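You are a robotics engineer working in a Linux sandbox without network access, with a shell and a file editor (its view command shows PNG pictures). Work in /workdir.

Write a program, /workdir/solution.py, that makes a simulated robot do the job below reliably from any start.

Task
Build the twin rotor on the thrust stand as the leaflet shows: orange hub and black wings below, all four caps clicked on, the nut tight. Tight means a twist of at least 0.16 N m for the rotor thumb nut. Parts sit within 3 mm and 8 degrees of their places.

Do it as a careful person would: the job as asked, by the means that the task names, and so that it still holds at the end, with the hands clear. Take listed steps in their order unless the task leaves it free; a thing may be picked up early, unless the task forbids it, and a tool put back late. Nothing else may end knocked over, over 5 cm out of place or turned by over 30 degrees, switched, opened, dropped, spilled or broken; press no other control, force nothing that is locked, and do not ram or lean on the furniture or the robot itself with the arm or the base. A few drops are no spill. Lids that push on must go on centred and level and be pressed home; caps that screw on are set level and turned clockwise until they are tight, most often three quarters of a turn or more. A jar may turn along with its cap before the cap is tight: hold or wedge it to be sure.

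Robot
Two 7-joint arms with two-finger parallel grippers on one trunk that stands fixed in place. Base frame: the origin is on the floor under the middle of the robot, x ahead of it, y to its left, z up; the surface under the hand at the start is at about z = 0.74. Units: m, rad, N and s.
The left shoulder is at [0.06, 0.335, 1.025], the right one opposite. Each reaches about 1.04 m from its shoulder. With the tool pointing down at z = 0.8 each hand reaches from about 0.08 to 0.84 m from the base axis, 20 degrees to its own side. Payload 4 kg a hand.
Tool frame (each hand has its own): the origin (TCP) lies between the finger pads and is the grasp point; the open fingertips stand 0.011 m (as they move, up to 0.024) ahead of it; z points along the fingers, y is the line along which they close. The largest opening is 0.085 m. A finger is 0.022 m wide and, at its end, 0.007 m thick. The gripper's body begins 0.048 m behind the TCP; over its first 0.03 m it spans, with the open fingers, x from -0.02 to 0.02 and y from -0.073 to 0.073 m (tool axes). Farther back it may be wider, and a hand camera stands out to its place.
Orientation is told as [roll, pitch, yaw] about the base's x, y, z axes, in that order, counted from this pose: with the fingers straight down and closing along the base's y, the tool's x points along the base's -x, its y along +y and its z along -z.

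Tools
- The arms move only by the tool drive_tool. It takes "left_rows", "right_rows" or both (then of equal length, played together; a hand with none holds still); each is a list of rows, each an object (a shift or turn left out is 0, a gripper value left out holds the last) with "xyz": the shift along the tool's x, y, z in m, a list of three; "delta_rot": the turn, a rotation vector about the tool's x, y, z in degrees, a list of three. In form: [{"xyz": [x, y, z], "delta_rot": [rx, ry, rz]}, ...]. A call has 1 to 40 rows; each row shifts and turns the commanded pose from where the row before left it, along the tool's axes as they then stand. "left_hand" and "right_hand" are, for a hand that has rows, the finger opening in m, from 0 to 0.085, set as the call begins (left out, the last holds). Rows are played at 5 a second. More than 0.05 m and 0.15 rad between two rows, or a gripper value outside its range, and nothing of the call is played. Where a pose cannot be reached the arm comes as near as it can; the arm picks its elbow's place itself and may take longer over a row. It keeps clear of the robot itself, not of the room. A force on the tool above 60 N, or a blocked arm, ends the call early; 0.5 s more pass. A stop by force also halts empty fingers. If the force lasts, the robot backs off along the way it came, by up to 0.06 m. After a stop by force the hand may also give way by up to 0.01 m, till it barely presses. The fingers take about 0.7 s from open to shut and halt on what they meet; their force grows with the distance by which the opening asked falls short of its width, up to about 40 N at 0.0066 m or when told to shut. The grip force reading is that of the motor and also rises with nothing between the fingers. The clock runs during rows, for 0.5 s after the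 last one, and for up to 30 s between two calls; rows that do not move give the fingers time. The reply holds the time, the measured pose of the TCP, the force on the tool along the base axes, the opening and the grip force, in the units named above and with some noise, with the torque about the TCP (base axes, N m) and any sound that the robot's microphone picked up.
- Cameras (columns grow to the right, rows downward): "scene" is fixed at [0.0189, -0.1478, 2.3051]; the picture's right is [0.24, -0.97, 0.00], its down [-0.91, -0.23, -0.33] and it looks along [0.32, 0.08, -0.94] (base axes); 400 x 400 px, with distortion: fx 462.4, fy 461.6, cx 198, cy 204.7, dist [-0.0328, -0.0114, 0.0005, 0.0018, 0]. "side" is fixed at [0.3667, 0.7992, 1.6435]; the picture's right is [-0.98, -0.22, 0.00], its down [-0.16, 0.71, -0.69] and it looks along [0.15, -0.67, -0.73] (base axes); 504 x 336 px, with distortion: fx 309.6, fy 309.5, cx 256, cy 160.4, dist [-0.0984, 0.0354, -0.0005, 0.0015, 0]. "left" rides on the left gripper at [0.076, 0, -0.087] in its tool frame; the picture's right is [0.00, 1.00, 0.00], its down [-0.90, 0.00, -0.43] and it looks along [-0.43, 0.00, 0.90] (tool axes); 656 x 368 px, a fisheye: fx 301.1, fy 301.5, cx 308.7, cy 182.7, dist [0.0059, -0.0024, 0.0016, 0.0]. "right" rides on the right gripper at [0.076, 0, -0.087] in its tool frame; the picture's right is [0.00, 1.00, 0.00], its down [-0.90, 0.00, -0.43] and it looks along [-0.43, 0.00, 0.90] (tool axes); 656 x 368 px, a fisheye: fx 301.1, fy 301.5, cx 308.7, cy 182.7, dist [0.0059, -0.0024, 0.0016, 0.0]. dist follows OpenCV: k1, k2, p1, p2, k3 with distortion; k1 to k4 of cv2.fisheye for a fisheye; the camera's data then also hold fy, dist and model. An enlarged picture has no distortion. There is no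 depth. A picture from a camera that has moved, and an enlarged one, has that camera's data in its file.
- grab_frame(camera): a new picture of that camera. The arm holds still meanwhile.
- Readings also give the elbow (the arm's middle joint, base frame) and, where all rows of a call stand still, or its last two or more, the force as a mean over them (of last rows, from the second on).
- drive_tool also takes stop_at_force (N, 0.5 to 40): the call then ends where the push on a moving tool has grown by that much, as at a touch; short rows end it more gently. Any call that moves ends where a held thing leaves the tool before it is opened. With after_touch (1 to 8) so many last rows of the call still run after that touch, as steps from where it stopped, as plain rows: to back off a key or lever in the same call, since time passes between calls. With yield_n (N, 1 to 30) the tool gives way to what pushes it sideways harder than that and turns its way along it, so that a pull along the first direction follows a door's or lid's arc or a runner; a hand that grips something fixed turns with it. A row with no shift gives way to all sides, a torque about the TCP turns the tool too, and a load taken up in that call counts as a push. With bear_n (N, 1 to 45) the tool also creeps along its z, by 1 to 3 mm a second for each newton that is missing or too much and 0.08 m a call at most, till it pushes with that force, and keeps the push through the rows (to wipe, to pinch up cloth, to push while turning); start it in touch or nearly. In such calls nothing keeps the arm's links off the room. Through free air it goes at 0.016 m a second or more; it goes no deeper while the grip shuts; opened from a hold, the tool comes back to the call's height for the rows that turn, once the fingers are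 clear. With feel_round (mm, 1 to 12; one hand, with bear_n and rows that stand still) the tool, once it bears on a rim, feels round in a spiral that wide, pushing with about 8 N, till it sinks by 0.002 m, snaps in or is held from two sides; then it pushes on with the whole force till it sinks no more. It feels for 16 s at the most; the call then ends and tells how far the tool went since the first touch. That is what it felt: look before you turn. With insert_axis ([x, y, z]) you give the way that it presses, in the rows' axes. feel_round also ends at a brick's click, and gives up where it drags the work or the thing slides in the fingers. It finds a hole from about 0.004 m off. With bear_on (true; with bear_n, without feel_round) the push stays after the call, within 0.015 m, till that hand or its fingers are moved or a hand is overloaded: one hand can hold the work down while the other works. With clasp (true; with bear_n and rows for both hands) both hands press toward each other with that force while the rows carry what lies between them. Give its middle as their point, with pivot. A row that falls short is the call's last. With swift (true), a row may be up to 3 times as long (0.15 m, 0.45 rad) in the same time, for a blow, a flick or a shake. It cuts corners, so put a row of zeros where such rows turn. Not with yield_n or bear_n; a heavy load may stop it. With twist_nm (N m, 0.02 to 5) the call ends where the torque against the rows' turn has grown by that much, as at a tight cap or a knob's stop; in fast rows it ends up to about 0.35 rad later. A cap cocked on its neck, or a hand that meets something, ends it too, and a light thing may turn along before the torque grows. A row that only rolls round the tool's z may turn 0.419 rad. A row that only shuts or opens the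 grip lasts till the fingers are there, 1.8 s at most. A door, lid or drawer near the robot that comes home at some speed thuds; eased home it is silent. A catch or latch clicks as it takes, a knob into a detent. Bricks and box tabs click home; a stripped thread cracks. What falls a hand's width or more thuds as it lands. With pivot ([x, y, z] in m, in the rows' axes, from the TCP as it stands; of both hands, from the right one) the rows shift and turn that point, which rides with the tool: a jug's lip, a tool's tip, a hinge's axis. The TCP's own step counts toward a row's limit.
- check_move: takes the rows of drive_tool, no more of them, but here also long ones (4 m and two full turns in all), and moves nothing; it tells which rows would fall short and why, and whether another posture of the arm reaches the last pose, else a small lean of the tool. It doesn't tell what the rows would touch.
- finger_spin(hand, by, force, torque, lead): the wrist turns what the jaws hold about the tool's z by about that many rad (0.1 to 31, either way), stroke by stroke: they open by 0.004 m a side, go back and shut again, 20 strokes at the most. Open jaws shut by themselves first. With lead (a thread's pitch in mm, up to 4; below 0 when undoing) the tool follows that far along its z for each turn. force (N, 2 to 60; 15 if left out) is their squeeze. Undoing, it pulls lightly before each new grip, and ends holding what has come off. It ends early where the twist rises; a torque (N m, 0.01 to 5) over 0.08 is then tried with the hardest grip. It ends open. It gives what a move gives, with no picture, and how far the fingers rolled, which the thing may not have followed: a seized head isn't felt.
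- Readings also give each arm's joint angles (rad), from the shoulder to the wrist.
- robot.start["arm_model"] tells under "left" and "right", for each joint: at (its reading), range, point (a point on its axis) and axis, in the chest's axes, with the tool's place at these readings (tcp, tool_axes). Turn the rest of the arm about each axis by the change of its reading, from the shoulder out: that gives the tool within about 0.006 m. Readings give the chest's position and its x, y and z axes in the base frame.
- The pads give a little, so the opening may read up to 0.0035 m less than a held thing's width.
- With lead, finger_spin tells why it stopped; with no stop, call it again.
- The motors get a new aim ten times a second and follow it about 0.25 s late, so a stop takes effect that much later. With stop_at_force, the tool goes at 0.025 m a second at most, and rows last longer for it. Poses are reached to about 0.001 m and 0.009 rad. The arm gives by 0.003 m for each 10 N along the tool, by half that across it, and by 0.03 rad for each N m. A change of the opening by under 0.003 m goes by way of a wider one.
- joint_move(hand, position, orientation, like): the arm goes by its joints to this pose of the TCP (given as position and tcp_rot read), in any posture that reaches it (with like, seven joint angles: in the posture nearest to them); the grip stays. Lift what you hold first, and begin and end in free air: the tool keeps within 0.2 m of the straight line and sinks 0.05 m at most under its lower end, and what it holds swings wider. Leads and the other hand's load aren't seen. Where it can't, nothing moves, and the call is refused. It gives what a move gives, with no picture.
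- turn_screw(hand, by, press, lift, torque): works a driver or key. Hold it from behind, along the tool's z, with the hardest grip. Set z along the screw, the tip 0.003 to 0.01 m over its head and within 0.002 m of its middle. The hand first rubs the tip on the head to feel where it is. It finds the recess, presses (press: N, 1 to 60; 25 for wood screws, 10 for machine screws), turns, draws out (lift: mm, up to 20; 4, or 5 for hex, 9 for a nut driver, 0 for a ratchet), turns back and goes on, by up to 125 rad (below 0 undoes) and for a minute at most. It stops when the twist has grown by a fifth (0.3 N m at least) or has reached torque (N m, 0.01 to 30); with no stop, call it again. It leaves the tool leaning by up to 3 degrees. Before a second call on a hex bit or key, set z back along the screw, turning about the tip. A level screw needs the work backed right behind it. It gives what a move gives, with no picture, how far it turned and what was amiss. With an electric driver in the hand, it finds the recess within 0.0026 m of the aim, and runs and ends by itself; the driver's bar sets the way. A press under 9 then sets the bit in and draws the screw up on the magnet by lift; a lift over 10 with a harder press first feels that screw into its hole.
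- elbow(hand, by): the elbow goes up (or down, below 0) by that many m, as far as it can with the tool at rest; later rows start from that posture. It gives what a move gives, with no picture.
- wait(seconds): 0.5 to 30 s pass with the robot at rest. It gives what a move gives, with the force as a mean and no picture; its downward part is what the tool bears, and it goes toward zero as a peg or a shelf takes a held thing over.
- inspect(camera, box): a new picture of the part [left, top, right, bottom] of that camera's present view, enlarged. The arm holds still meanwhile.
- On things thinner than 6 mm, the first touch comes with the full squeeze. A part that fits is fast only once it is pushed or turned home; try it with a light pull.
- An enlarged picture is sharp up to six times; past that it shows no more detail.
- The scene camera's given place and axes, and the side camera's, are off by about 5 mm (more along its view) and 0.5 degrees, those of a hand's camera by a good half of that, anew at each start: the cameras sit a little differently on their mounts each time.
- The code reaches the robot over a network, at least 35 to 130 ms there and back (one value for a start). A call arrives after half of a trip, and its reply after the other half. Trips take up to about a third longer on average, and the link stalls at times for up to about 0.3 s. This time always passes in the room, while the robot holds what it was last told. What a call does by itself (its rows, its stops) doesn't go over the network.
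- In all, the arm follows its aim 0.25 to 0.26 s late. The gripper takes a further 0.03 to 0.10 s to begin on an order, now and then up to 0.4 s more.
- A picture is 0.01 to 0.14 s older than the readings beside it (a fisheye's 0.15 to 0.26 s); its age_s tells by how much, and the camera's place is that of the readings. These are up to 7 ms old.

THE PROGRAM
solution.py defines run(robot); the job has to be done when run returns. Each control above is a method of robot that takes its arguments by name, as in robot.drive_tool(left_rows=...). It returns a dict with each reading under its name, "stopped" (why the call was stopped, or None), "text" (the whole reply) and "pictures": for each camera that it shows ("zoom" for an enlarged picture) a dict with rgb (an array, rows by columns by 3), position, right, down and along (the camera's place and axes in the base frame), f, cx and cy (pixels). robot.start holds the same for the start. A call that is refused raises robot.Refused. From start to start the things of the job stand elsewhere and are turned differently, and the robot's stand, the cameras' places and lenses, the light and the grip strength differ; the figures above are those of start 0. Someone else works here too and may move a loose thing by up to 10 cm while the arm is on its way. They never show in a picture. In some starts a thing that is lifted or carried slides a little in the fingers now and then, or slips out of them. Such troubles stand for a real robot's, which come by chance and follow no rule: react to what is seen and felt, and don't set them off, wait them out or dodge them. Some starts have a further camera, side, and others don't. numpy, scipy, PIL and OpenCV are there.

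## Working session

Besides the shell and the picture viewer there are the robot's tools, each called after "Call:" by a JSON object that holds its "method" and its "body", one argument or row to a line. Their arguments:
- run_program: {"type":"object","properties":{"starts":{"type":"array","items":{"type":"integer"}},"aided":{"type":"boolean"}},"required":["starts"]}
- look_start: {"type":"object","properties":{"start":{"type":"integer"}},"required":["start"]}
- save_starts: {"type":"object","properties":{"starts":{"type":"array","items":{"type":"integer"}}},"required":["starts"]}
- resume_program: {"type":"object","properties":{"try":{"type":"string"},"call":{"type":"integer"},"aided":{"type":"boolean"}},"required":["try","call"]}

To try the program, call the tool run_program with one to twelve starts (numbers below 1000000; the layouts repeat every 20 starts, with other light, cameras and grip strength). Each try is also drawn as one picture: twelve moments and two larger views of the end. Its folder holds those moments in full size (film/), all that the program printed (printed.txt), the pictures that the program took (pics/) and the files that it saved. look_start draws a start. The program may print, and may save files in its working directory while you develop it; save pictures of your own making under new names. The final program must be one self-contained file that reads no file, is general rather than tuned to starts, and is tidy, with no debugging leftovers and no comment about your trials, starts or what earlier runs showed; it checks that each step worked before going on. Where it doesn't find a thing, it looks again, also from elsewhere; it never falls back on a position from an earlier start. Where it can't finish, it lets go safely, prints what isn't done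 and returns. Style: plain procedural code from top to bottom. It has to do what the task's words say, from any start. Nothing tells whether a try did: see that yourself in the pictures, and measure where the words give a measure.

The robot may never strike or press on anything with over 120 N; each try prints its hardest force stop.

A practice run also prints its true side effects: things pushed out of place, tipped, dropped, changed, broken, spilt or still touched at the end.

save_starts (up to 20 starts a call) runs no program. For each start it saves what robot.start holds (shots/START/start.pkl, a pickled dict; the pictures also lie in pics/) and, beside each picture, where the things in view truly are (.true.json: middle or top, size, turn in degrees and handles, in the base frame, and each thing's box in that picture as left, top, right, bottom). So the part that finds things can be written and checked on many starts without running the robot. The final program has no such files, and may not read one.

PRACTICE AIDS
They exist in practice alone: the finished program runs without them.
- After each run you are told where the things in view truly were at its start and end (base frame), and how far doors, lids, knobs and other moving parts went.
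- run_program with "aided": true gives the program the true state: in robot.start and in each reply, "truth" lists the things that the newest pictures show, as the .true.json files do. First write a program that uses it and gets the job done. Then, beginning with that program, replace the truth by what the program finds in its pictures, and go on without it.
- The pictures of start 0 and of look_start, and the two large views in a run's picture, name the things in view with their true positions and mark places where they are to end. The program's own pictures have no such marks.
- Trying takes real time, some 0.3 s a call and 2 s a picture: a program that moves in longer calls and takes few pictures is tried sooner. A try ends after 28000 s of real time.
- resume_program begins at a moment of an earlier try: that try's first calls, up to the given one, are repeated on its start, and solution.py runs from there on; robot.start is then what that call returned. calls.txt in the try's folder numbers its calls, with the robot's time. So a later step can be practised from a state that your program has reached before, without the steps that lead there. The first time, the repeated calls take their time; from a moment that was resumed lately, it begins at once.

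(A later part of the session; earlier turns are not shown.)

Call:
{"method": "run_program", "body": {
  "starts": [60,64,66,68,70,71,72,73]
}}

```text
start 60: the program ran to its end; ended at 1127 s after 477 calls; force stops 0; side effects: rt cap high0 on the floor; picture: runs/038_start60/film.png
truly, at the start (base frame, m): ring motor middle [0.381, -0.043, 0.75], turned 1.0 degrees; orange rotor hub middle [0.617, 0.228, 0.757], turned 19.0 degrees; black rotor wing middle [0.385, 0.061, 0.744], turned 1.0 degrees; black rotor wing middle [0.483, 0.388, 0.746], turned 78.0 degrees; spacer sleeve middle [0.477, -0.072, 0.75], turned 12.0 degrees; ring motor middle [0.479, 0.124, 0.75], turned 113.0 degrees; blue rotor hub middle [0.614, -0.453, 0.757], turned 102.0 degrees; white rotor wing middle [0.443, -0.418, 0.744], turned -115.0 degrees; white rotor wing middle [0.79, -0.267, 0.744], turned -72.0 degrees; solar panel middle [0.757, 0.002, 0.748], turned -19.0 degrees; pin cap middle [0.56, 0.419, 0.747], turned 77.0 degrees; pin cap middle [0.362, 0.119, 0.747], turned -121.0 degrees; pin cap middle [0.334, -0.174, 0.747], turned 17.0 degrees; pin cap middle [0.476, -0.017, 0.747], turned -136.0 degrees; rotor thumb nut middle [0.648, 0.032, 0.748], turned -130.0 degrees
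truly, at the end (base frame, m): ring motor middle [0.555, 0.02, 0.864], turned 2.0 degrees; orange rotor hub middle [0.555, 0.02, 0.817], turned 93.0 degrees; black rotor wing middle [0.56, -0.08, 0.811], turned -87.0 degrees; black rotor wing middle [0.55, 0.12, 0.811], turned 92.0 degrees; spacer sleeve middle [0.555, 0.02, 0.844], turned 28.0 degrees; ring motor middle [0.555, 0.02, 0.79], turned 107.0 degrees; blue rotor hub middle [0.555, 0.02, 0.891], turned -180.0 degrees; white rotor wing middle [0.455, 0.019, 0.885], turned -180.0 degrees; white rotor wing middle [0.656, 0.022, 0.883], turned 2.0 degrees; solar panel middle [0.771, -0.21, 0.748], turned 0.0 degrees; pin cap middle [0.525, 0.02, 0.899], turned 75.0 degrees; pin cap middle [0.553, 0.05, 0.825], turned -74.0 degrees; pin cap middle [0.624, 1.145, 0.007], turned 126.0 degrees; pin cap middle [0.556, -0.01, 0.825], turned -45.0 degrees; rotor thumb nut middle [0.651, 0.27, 0.748], turned -134.0 degrees
cap: the fingers are 11.7 mm apart
cap: no way to it is found
cap: no way to it is found
cap: no way to it is found
Not done: cap, panel, nut

start 64: the program ran to its end; ended at 1326 s after 519 calls; force stops 0; side effects: none; picture: runs/038_start64/film.png
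truly, at the start (base frame, m): ring motor middle [0.472, -0.055, 0.75], turned -50.0 degrees; orange rotor hub middle [0.441, 0.36, 0.757], turned 4.0 degrees; black rotor wing middle [0.737, -0.048, 0.748], turned -167.0 degrees; black rotor wing middle [0.676, 0.428, 0.744], turned 87.0 degrees; spacer sleeve middle [0.454, 0.169, 0.75], turned -119.0 degrees; ring motor middle [0.609, -0.162, 0.75], turned 152.0 degrees; blue rotor hub middle [0.761, -0.246, 0.757], turned -15.0 degrees; white rotor wing middle [0.494, -0.541, 0.744], turned -49.0 degrees; white rotor wing middle [0.437, -0.193, 0.744], turned 44.0 degrees; solar panel middle [0.573, 0.1, 0.748], turned 31.0 degrees; pin cap middle [0.459, 0.443, 0.747], turned -121.0 degrees; pin cap middle [0.774, 0.3, 0.747], turned 80.0 degrees; pin cap middle [0.476, -0.383, 0.747], turned 9.0 degrees; pin cap middle [0.77, -0.436, 0.747], turned 167.0 degrees; rotor thumb nut middle [0.747, -0.167, 0.748], turned -19.0 degrees; wing rest middle [0.635, 0.245, 0.745], turned 90.0 degrees
truly, at the end (base frame, m): ring motor middle [0.605, -0.03, 0.864], turned -49.0 degrees; orange rotor hub middle [0.605, -0.03, 0.817], turned 91.0 degrees; black rotor wing middle [0.605, -0.131, 0.811], turned -90.0 degrees; black rotor wing middle [0.604, 0.07, 0.811], turned 91.0 degrees; spacer sleeve middle [0.605, -0.03, 0.844], turned -119.0 degrees; ring motor middle [0.605, -0.03, 0.79], turned 151.0 degrees; blue rotor hub middle [0.605, -0.03, 0.891], turned 0.0 degrees; white rotor wing middle [0.706, -0.03, 0.885], turned 0.0 degrees; white rotor wing middle [0.505, -0.031, 0.885], turned -179.0 degrees; solar panel middle [0.605, -0.03, 0.916], turned -90.0 degrees; pin cap middle [0.605, 0.0, 0.825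], turned -121.0 degrees; pin cap middle [0.575, -0.03, 0.899], turned 77.0 degrees; pin cap middle [0.605, -0.06, 0.825], turned 8.0 degrees; pin cap middle [0.635, -0.03, 0.899], turned 166.0 degrees; rotor thumb nut middle [0.605, -0.03, 0.933], turned -19.0 degrees

start 66: the program ran to its end; ended at 1212 s after 437 calls; force stops 0; side effects: none; picture: runs/038_start66/film.png
truly, at the start (base frame, m): ring motor middle [0.387, -0.246, 0.75], turned 159.0 degrees; orange rotor hub middle [0.407, 0.114, 0.757], turned -10.0 degrees; black rotor wing middle [0.402, 0.431, 0.744], turned -146.0 degrees; black rotor wing middle [0.531, 0.234, 0.748], turned -102.0 degrees; spacer sleeve middle [0.462, -0.129, 0.75], turned -108.0 degrees; ring motor middle [0.475, -0.186, 0.75], turned 16.0 degrees; blue rotor hub middle [0.354, -0.39, 0.757], turned -77.0 degrees; white rotor wing middle [0.606, -0.209, 0.746], turned -96.0 degrees; white rotor wing middle [0.713, -0.066, 0.744], turned 79.0 degrees; solar panel middle [0.823, -0.103, 0.748], turned 78.0 degrees; pin cap middle [0.61, 0.163, 0.747], turned 122.0 degrees; pin cap middle [0.379, 0.028, 0.747], turned -81.0 degrees; pin cap middle [0.461, -0.262, 0.747], turned -6.0 degrees; pin cap middle [0.69, -0.175, 0.747], turned 21.0 degrees; rotor thumb nut middle [0.389, -0.028, 0.748], turned 42.0 degrees; wing rest middle [0.556, 0.294, 0.745], turned 80.0 degrees
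truly, at the end (base frame, m): ring motor middle [0.555, -0.03, 0.864], turned 159.0 degrees; orange rotor hub middle [0.555, -0.03, 0.817], turned 89.0 degrees; black rotor wing middle [0.554, -0.13, 0.811], turned -90.0 degrees; black rotor wing middle [0.555, 0.071, 0.811], turned 90.0 degrees; spacer sleeve middle [0.555, -0.03, 0.844], turned -153.0 degrees; ring motor middle [0.555, -0.03, 0.79], turned 15.0 degrees; blue rotor hub middle [0.555, -0.03, 0.891], turned 180.0 degrees; white rotor wing middle [0.454, -0.029, 0.885], turned 179.0 degrees; white rotor wing middle [0.655, -0.031, 0.885], turned 0.0 degrees; solar panel middle [0.555, -0.03, 0.916], turned 90.0 degrees; pin cap middle [0.555, 0.0, 0.825], turned 135.0 degrees; pin cap middle [0.554, -0.06, 0.825], turned -100.0 degrees; pin cap middle [0.585, -0.03, 0.899], turned -5.0 degrees; pin cap middle [0.525, -0.03, 0.899], turned 21.0 degrees; rotor thumb nut middle [0.555, -0.03, 0.933], turned 44.0 degrees; wing rest middle [0.556, 0.294, 0.745], turned 80.0 degrees
panel: stopped in row 12 (right hand): the held thing left the tool

start 68: the program ran to its end; ended at 1367 s after 572 calls; force stops 0; side effects: none; picture: runs/038_start68/film.png
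truly, at the start (base frame, m): ring motor middle [0.528, -0.058, 0.75], turned -141.0 degrees; orange rotor hub middle [0.694, 0.4, 0.757], turned 61.0 degrees; black rotor wing middle [0.475, 0.171, 0.744], turned 95.0 degrees; black rotor wing middle [0.63, 0.082, 0.744], turned 179.0 degrees; spacer sleeve middle [0.68, -0.058, 0.75], turned 59.0 degrees; ring motor middle [0.414, -0.089, 0.75], turned 22.0 degrees; blue rotor hub middle [0.673, -0.188, 0.757], turned 62.0 degrees; white rotor wing middle [0.418, -0.222, 0.744], turned 71.0 degrees; white rotor wing middle [0.781, -0.453, 0.744], turned -140.0 degrees; solar panel middle [0.86, -0.17, 0.748], turned -58.0 degrees; pin cap middle [0.686, 0.02, 0.747], turned -50.0 degrees; pin cap middle [0.587, 0.041, 0.747], turned -178.0 degrees; pin cap middle [0.548, -0.22, 0.747], turned -78.0 degrees; pin cap middle [0.477, -0.482, 0.747], turned 139.0 degrees; rotor thumb nut middle [0.775, -0.019, 0.748], turned -144.0 degrees; wing rest middle [0.635, 0.195, 0.745], turned 90.0 degrees
truly, at the end (base frame, m): ring motor middle [0.605, -0.08, 0.864], turned -143.0 degrees; orange rotor hub middle [0.605, -0.08, 0.817], turned -89.0 degrees; black rotor wing middle [0.606, 0.021, 0.811], turned 89.0 degrees; black rotor wing middle [0.605, -0.18, 0.811], turned -90.0 degrees; spacer sleeve middle [0.605, -0.08, 0.844], turned 42.0 degrees; ring motor middle [0.605, -0.08, 0.79], turned 22.0 degrees; blue rotor hub middle [0.605, -0.08, 0.891], turned 0.0 degrees; white rotor wing middle [0.706, -0.08, 0.885], turned 0.0 degrees; white rotor wing middle [0.505, -0.078, 0.885], turned 179.0 degrees; solar panel middle [0.958, -0.174, 0.748], turned -51.0 degrees; pin cap middle [0.635, -0.08, 0.899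], turned -51.0 degrees; pin cap middle [0.575, -0.08, 0.899], turned 45.0 degrees; pin cap middle [0.604, -0.05, 0.825], turned -152.0 degrees; pin cap middle [0.605, -0.11, 0.825], turned 154.0 degrees; rotor thumb nut middle [0.651, 0.369, 0.748], turned -144.0 degrees; wing rest middle [0.635, -0.355, 0.745], turned -90.0 degrees
panel: it isn't where it was
panel: no way to it is found
panel: no way to it is found
panel: no way to it is found
Not done: panel, nut

start 70: the program ran to its end; ended at 1240 s after 464 calls; force stops 0; side effects: none; picture: runs/038_start70/film.png
truly, at the start (base frame, m): ring motor middle [0.433, 0.381, 0.75], turned -65.0 degrees; orange rotor hub middle [0.562, 0.183, 0.757], turned 150.0 degrees; black rotor wing middle [0.45, 0.498, 0.744], turned 179.0 degrees; black rotor wing middle [0.411, 0.252, 0.744], turned 106.0 degrees; spacer sleeve middle [0.606, -0.09, 0.75], turned -10.0 degrees; ring motor middle [0.504, -0.069, 0.75], turned -128.0 degrees; blue rotor hub middle [0.739, -0.132, 0.757], turned 44.0 degrees; white rotor wing middle [0.498, -0.426, 0.744], turned -84.0 degrees; white rotor wing middle [0.399, 0.007, 0.744], turned 106.0 degrees; solar panel middle [0.701, -0.035, 0.748], turned -2.0 degrees; pin cap middle [0.705, 0.233, 0.747], turned 120.0 degrees; pin cap middle [0.714, 0.374, 0.747], turned -79.0 degrees; pin cap middle [0.563, -0.388, 0.747], turned -92.0 degrees; pin cap middle [0.68, 0.063, 0.747], turned -162.0 degrees; rotor thumb nut middle [0.389, -0.288, 0.748], turned -43.0 degrees; wing rest middle [0.585, -0.205, 0.745], turned -90.0 degrees
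truly, at the end (base frame, m): ring motor middle [0.555, 0.07, 0.864], turned -60.0 degrees; orange rotor hub middle [0.555, 0.07, 0.817], turned 89.0 degrees; black rotor wing middle [0.555, -0.03, 0.811], turned -89.0 degrees; black rotor wing middle [0.555, 0.171, 0.811], turned 91.0 degrees; spacer sleeve middle [0.555, 0.07, 0.844], turned -8.0 degrees; ring motor middle [0.555, 0.07, 0.79], turned -128.0 degrees; blue rotor hub middle [0.555, 0.07, 0.891], turned -1.0 degrees; white rotor wing middle [0.655, 0.068, 0.885], turned -1.0 degrees; white rotor wing middle [0.454, 0.072, 0.885], turned 178.0 degrees; solar panel middle [0.555, 0.07, 0.916], turned -1.0 degrees; pin cap middle [0.525, 0.07, 0.899], turned 119.0 degrees; pin cap middle [0.585, 0.07, 0.899], turned -79.0 degrees; pin cap middle [0.554, 0.04, 0.825], turned -75.0 degrees; pin cap middle [0.555, 0.1, 0.825], turned -176.0 degrees; rotor thumb nut middle [0.555, 0.07, 0.933], turned -44.0 degrees; wing rest middle [0.585, 0.345, 0.745], turned 90.0 degrees

start 71: the program ran to its end; ended at 1261 s after 459 calls; force stops 0; side effects: none; picture: runs/038_start71/film.png
truly, at the start (base frame, m): ring motor middle [0.462, 0.043, 0.75], turned 168.0 degrees; orange rotor hub middle [0.541, 0.195, 0.757], turned 37.0 degrees; black rotor wing middle [0.496, 0.404, 0.744], turned 14.0 degrees; black rotor wing middle [0.768, 0.437, 0.746], turned 61.0 degrees; spacer sleeve middle [0.444, 0.142, 0.75], turned -73.0 degrees; ring motor middle [0.917, -0.054, 0.75], turned -180.0 degrees; blue rotor hub middle [0.488, -0.162, 0.757], turned 107.0 degrees; white rotor wing middle [0.846, 0.104, 0.744], turned 28.0 degrees; white rotor wing middle [0.631, -0.322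, 0.744], turned -73.0 degrees; solar panel middle [0.774, 0.255, 0.748], turned -14.0 degrees; pin cap middle [0.536, 0.28, 0.747], turned 26.0 degrees; pin cap middle [0.454, 0.204, 0.747], turned 73.0 degrees; pin cap middle [0.751, 0.02, 0.747], turned -85.0 degrees; pin cap middle [0.6, -0.171, 0.747], turned -154.0 degrees; rotor thumb nut middle [0.586, -0.117, 0.748], turned -56.0 degrees
truly, at the end (base frame, m): ring motor middle [0.655, 0.12, 0.79], turned 168.0 degrees; orange rotor hub middle [0.655, 0.12, 0.817], turned 89.0 degrees; black rotor wing middle [0.656, 0.22, 0.811], turned 90.0 degrees; black rotor wing middle [0.653, 0.019, 0.811], turned -91.0 degrees; spacer sleeve middle [0.655, 0.12, 0.844], turned -73.0 degrees; ring motor middle [0.655, 0.12, 0.864], turned -179.0 degrees; blue rotor hub middle [0.655, 0.12, 0.891], turned 179.0 degrees; white rotor wing middle [0.755, 0.119, 0.885], turned -1.0 degrees; white rotor wing middle [0.554, 0.121, 0.885], turned 180.0 degrees; solar panel middle [0.655, 0.12, 0.916], turned 0.0 degrees; pin cap middle [0.654, 0.09, 0.825], turned 53.0 degrees; pin cap middle [0.655, 0.15, 0.825], turned 104.0 degrees; pin cap middle [0.625, 0.12, 0.899], turned -87.0 degrees; pin cap middle [0.685, 0.12, 0.899], turned -155.0 degrees; rotor thumb nut middle [0.655, 0.12, 0.933], turned -56.0 degrees
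cap: the fingers didn't get it

start 72: the program ran to its end; ended at 1409 s after 521 calls; force stops 0; side effects: none; picture: runs/038_start72/film.png
truly, at the start (base frame, m): ring motor middle [0.666, 0.031, 0.75], turned 48.0 degrees; orange rotor hub middle [0.464, 0.235, 0.757], turned 41.0 degrees; black rotor wing middle [0.493, 0.378, 0.746], turned 118.0 degrees; black rotor wing middle [0.373, 0.331, 0.744], turned 87.0 degrees; spacer sleeve middle [0.486, 0.124, 0.75], turned 110.0 degrees; ring motor middle [0.518, -0.063, 0.75], turned -82.0 degrees; blue rotor hub middle [0.729, -0.079, 0.757], turned 5.0 degrees; white rotor wing middle [0.581, -0.182, 0.749], turned -63.0 degrees; white rotor wing middle [0.594, -0.413, 0.744], turned -105.0 degrees; solar panel middle [0.417, 0.04, 0.748], turned 175.0 degrees; pin cap middle [0.64, 0.46, 0.747], turned 128.0 degrees; pin cap middle [0.382, 0.2, 0.747], turned -109.0 degrees; pin cap middle [0.746, -0.13, 0.747], turned 125.0 degrees; pin cap middle [0.449, -0.348, 0.747], turned 131.0 degrees; rotor thumb nut middle [0.637, 0.156, 0.748], turned -30.0 degrees; wing rest middle [0.585, -0.205, 0.745], turned -90.0 degrees
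truly, at the end (base frame, m): ring motor middle [0.555, 0.07, 0.79], turned 47.0 degrees; orange rotor hub middle [0.555, 0.07, 0.817], turned 89.0 degrees; black rotor wing middle [0.556, 0.171, 0.811], turned 89.0 degrees; black rotor wing middle [0.555, -0.03, 0.811], turned -89.0 degrees; spacer sleeve middle [0.555, 0.07, 0.844], turned 166.0 degrees; ring motor middle [0.555, 0.07, 0.864], turned -82.0 degrees; blue rotor hub middle [0.555, 0.07, 0.891], turned -1.0 degrees; white rotor wing middle [0.454, 0.072, 0.885], turned 179.0 degrees; white rotor wing middle [0.655, 0.07, 0.885], turned 1.0 degrees; solar panel middle [0.555, 0.07, 0.916], turned 180.0 degrees; pin cap middle [0.555, 0.1, 0.825], turned 54.0 degrees; pin cap middle [0.554, 0.04, 0.825], turned -111.0 degrees; pin cap middle [0.585, 0.07, 0.899], turned 130.0 degrees; rotor thumb nut middle [0.555, 0.07, 0.933], turned -30.0 degrees; wing rest middle [0.585, 0.345, 0.745], turned 90.0 degrees

start 73: the program ran to its end; ended at 1297 s after 481 calls; force stops 0; side effects: none; picture: runs/038_start73/film.png
truly, at the start (base frame, m): ring motor middle [0.381, -0.219, 0.75], turned 12.0 degrees; orange rotor hub middle [0.273, 0.094, 0.757], turned 112.0 degrees; black rotor wing middle [0.385, 0.219, 0.751], turned 109.0 degrees; black rotor wing middle [0.563, 0.377, 0.744], turned 82.0 degrees; spacer sleeve middle [0.277, 0.275, 0.75], turned 166.0 degrees; ring motor middle [0.357, 0.043, 0.75], turned 146.0 degrees; blue rotor hub middle [0.46, -0.316, 0.757], turned 1.0 degrees; white rotor wing middle [0.68, -0.301, 0.746], turned -89.0 degrees; white rotor wing middle [0.579, -0.238, 0.751], turned -83.0 degrees; solar panel middle [0.676, 0.05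, 0.748], turned 106.0 degrees; pin cap middle [0.631, 0.211, 0.747], turned 28.0 degrees; pin cap middle [0.291, 0.345, 0.747], turned 29.0 degrees; pin cap middle [0.346, 0.099, 0.747], turned -84.0 degrees; pin cap middle [0.587, -0.031, 0.747], turned 143.0 degrees; rotor thumb nut middle [0.469, -0.082, 0.748], turned -136.0 degrees; wing rest middle [0.417, 0.257, 0.745], turned 117.0 degrees
truly, at the end (base frame, m): ring motor middle [0.455, 0.02, 0.864], turned 28.0 degrees; orange rotor hub middle [0.455, 0.02, 0.817], turned 90.0 degrees; black rotor wing middle [0.456, -0.08, 0.811], turned -89.0 degrees; black rotor wing middle [0.456, 0.121, 0.811], turned 89.0 degrees; spacer sleeve middle [0.455, 0.02, 0.844], turned 166.0 degrees; ring motor middle [0.455, 0.02, 0.79], turned 142.0 degrees; blue rotor hub middle [0.455, 0.02, 0.891], turned 0.0 degrees; white rotor wing middle [0.355, 0.019, 0.885], turned -179.0 degrees; white rotor wing middle [0.556, 0.022, 0.885], turned 1.0 degrees; solar panel middle [0.455, 0.02, 0.916], turned 90.0 degrees; pin cap middle [0.485, 0.02, 0.899], turned 27.0 degrees; pin cap middle [0.425, 0.02, 0.899], turned -136.0 degrees; pin cap middle [0.455, -0.01, 0.825], turned -81.0 degrees; pin cap middle [0.455, 0.05, 0.825], turned 142.0 degrees; rotor thumb nut middle [0.455, 0.02, 0.933], turned -106.0 degrees; wing rest middle [0.417, 0.257, 0.745], turned 117.0 degrees
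black wing: stopped in row 12 (left hand): the held thing left the tool
```

```bash
cd /workdir && ls runs/038_start60 runs/038_start68 && cat runs/038_start60/printed.txt runs/038_start68/printed.txt; wc -l runs/038_start60/calls.txt runs/038_start68/calls.txt; tail -60 runs/038_start60/calls.txt | cut -c1-260
```

```text
runs/038_start60:
calls.txt
film
film.png
pics
printed.txt
solution.py

runs/038_start68:
calls.txt
film
film.png
pics
printed.txt
solution.py
cap: the fingers are 11.7 mm apart
cap: no way to it is found
cap: no way to it is found
cap: no way to it is found
Not done: cap, panel, nut
panel: it isn't where it was
panel: no way to it is found
panel: no way to it is found
panel: no way to it is found
Not done: panel, nut
  477 runs/038_start60/calls.txt
  572 runs/038_start68/calls.txt
 1049 total
418 993.0 s drive_tool
419 993.1 s inspect
420 995.3 s drive_tool
421 995.4 s inspect
422 1000.0 s drive_tool
423 1002.9 s joint_move
424 1020.2 s drive_tool
425 1021.0 s drive_tool
426 1023.6 s drive_tool
427 1023.7 s inspect
428 1025.9 s drive_tool
429 1026.0 s inspect
430 1028.4 s drive_tool
431 1028.5 s inspect
432 1030.8 s drive_tool
433 1030.9 s inspect
434 1033.9 s drive_tool
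435 1034.0 s inspect
436 1039.1 s drive_tool
437 1039.2 s inspect
438 1042.0 s drive_tool
439 1044.6 s drive_tool
440 1044.7 s inspect
441 1046.9 s drive_tool
442 1047.0 s inspect
443 1049.5 s drive_tool
444 1049.6 s inspect
445 1051.8 s drive_tool
446 1052.0 s inspect
447 1055.0 s drive_tool
448 1055.1 s inspect
449 1060.1 s drive_tool
450 1060.2 s inspect
451 1063.8 s drive_tool
452 1072.2 s drive_tool
453 1072.3 s inspect
454 1075.2 s drive_tool
455 1075.3 s inspect
456 1078.7 s drive_tool
457 1078.8 s inspect
458 1081.0 s drive_tool
459 1081.1 s inspect
460 1083.3 s drive_tool
461 1083.4 s inspect
462 1087.3 s drive_tool
463 1089.4 s joint_move
464 1092.0 s drive_tool
465 1092.1 s inspect
466 1094.9 s drive_tool
467 1095.0 s inspect
468 1098.4 s drive_tool
469 1098.5 s inspect
470 1100.8 s drive_tool
471 1100.9 s inspect
472 1103.1 s drive_tool
473 1103.2 s inspect
474 1107.4 s drive_tool
475 1109.5 s joint_move
476 1126.3 s drive_tool
477 1127.1 s drive_tool
```

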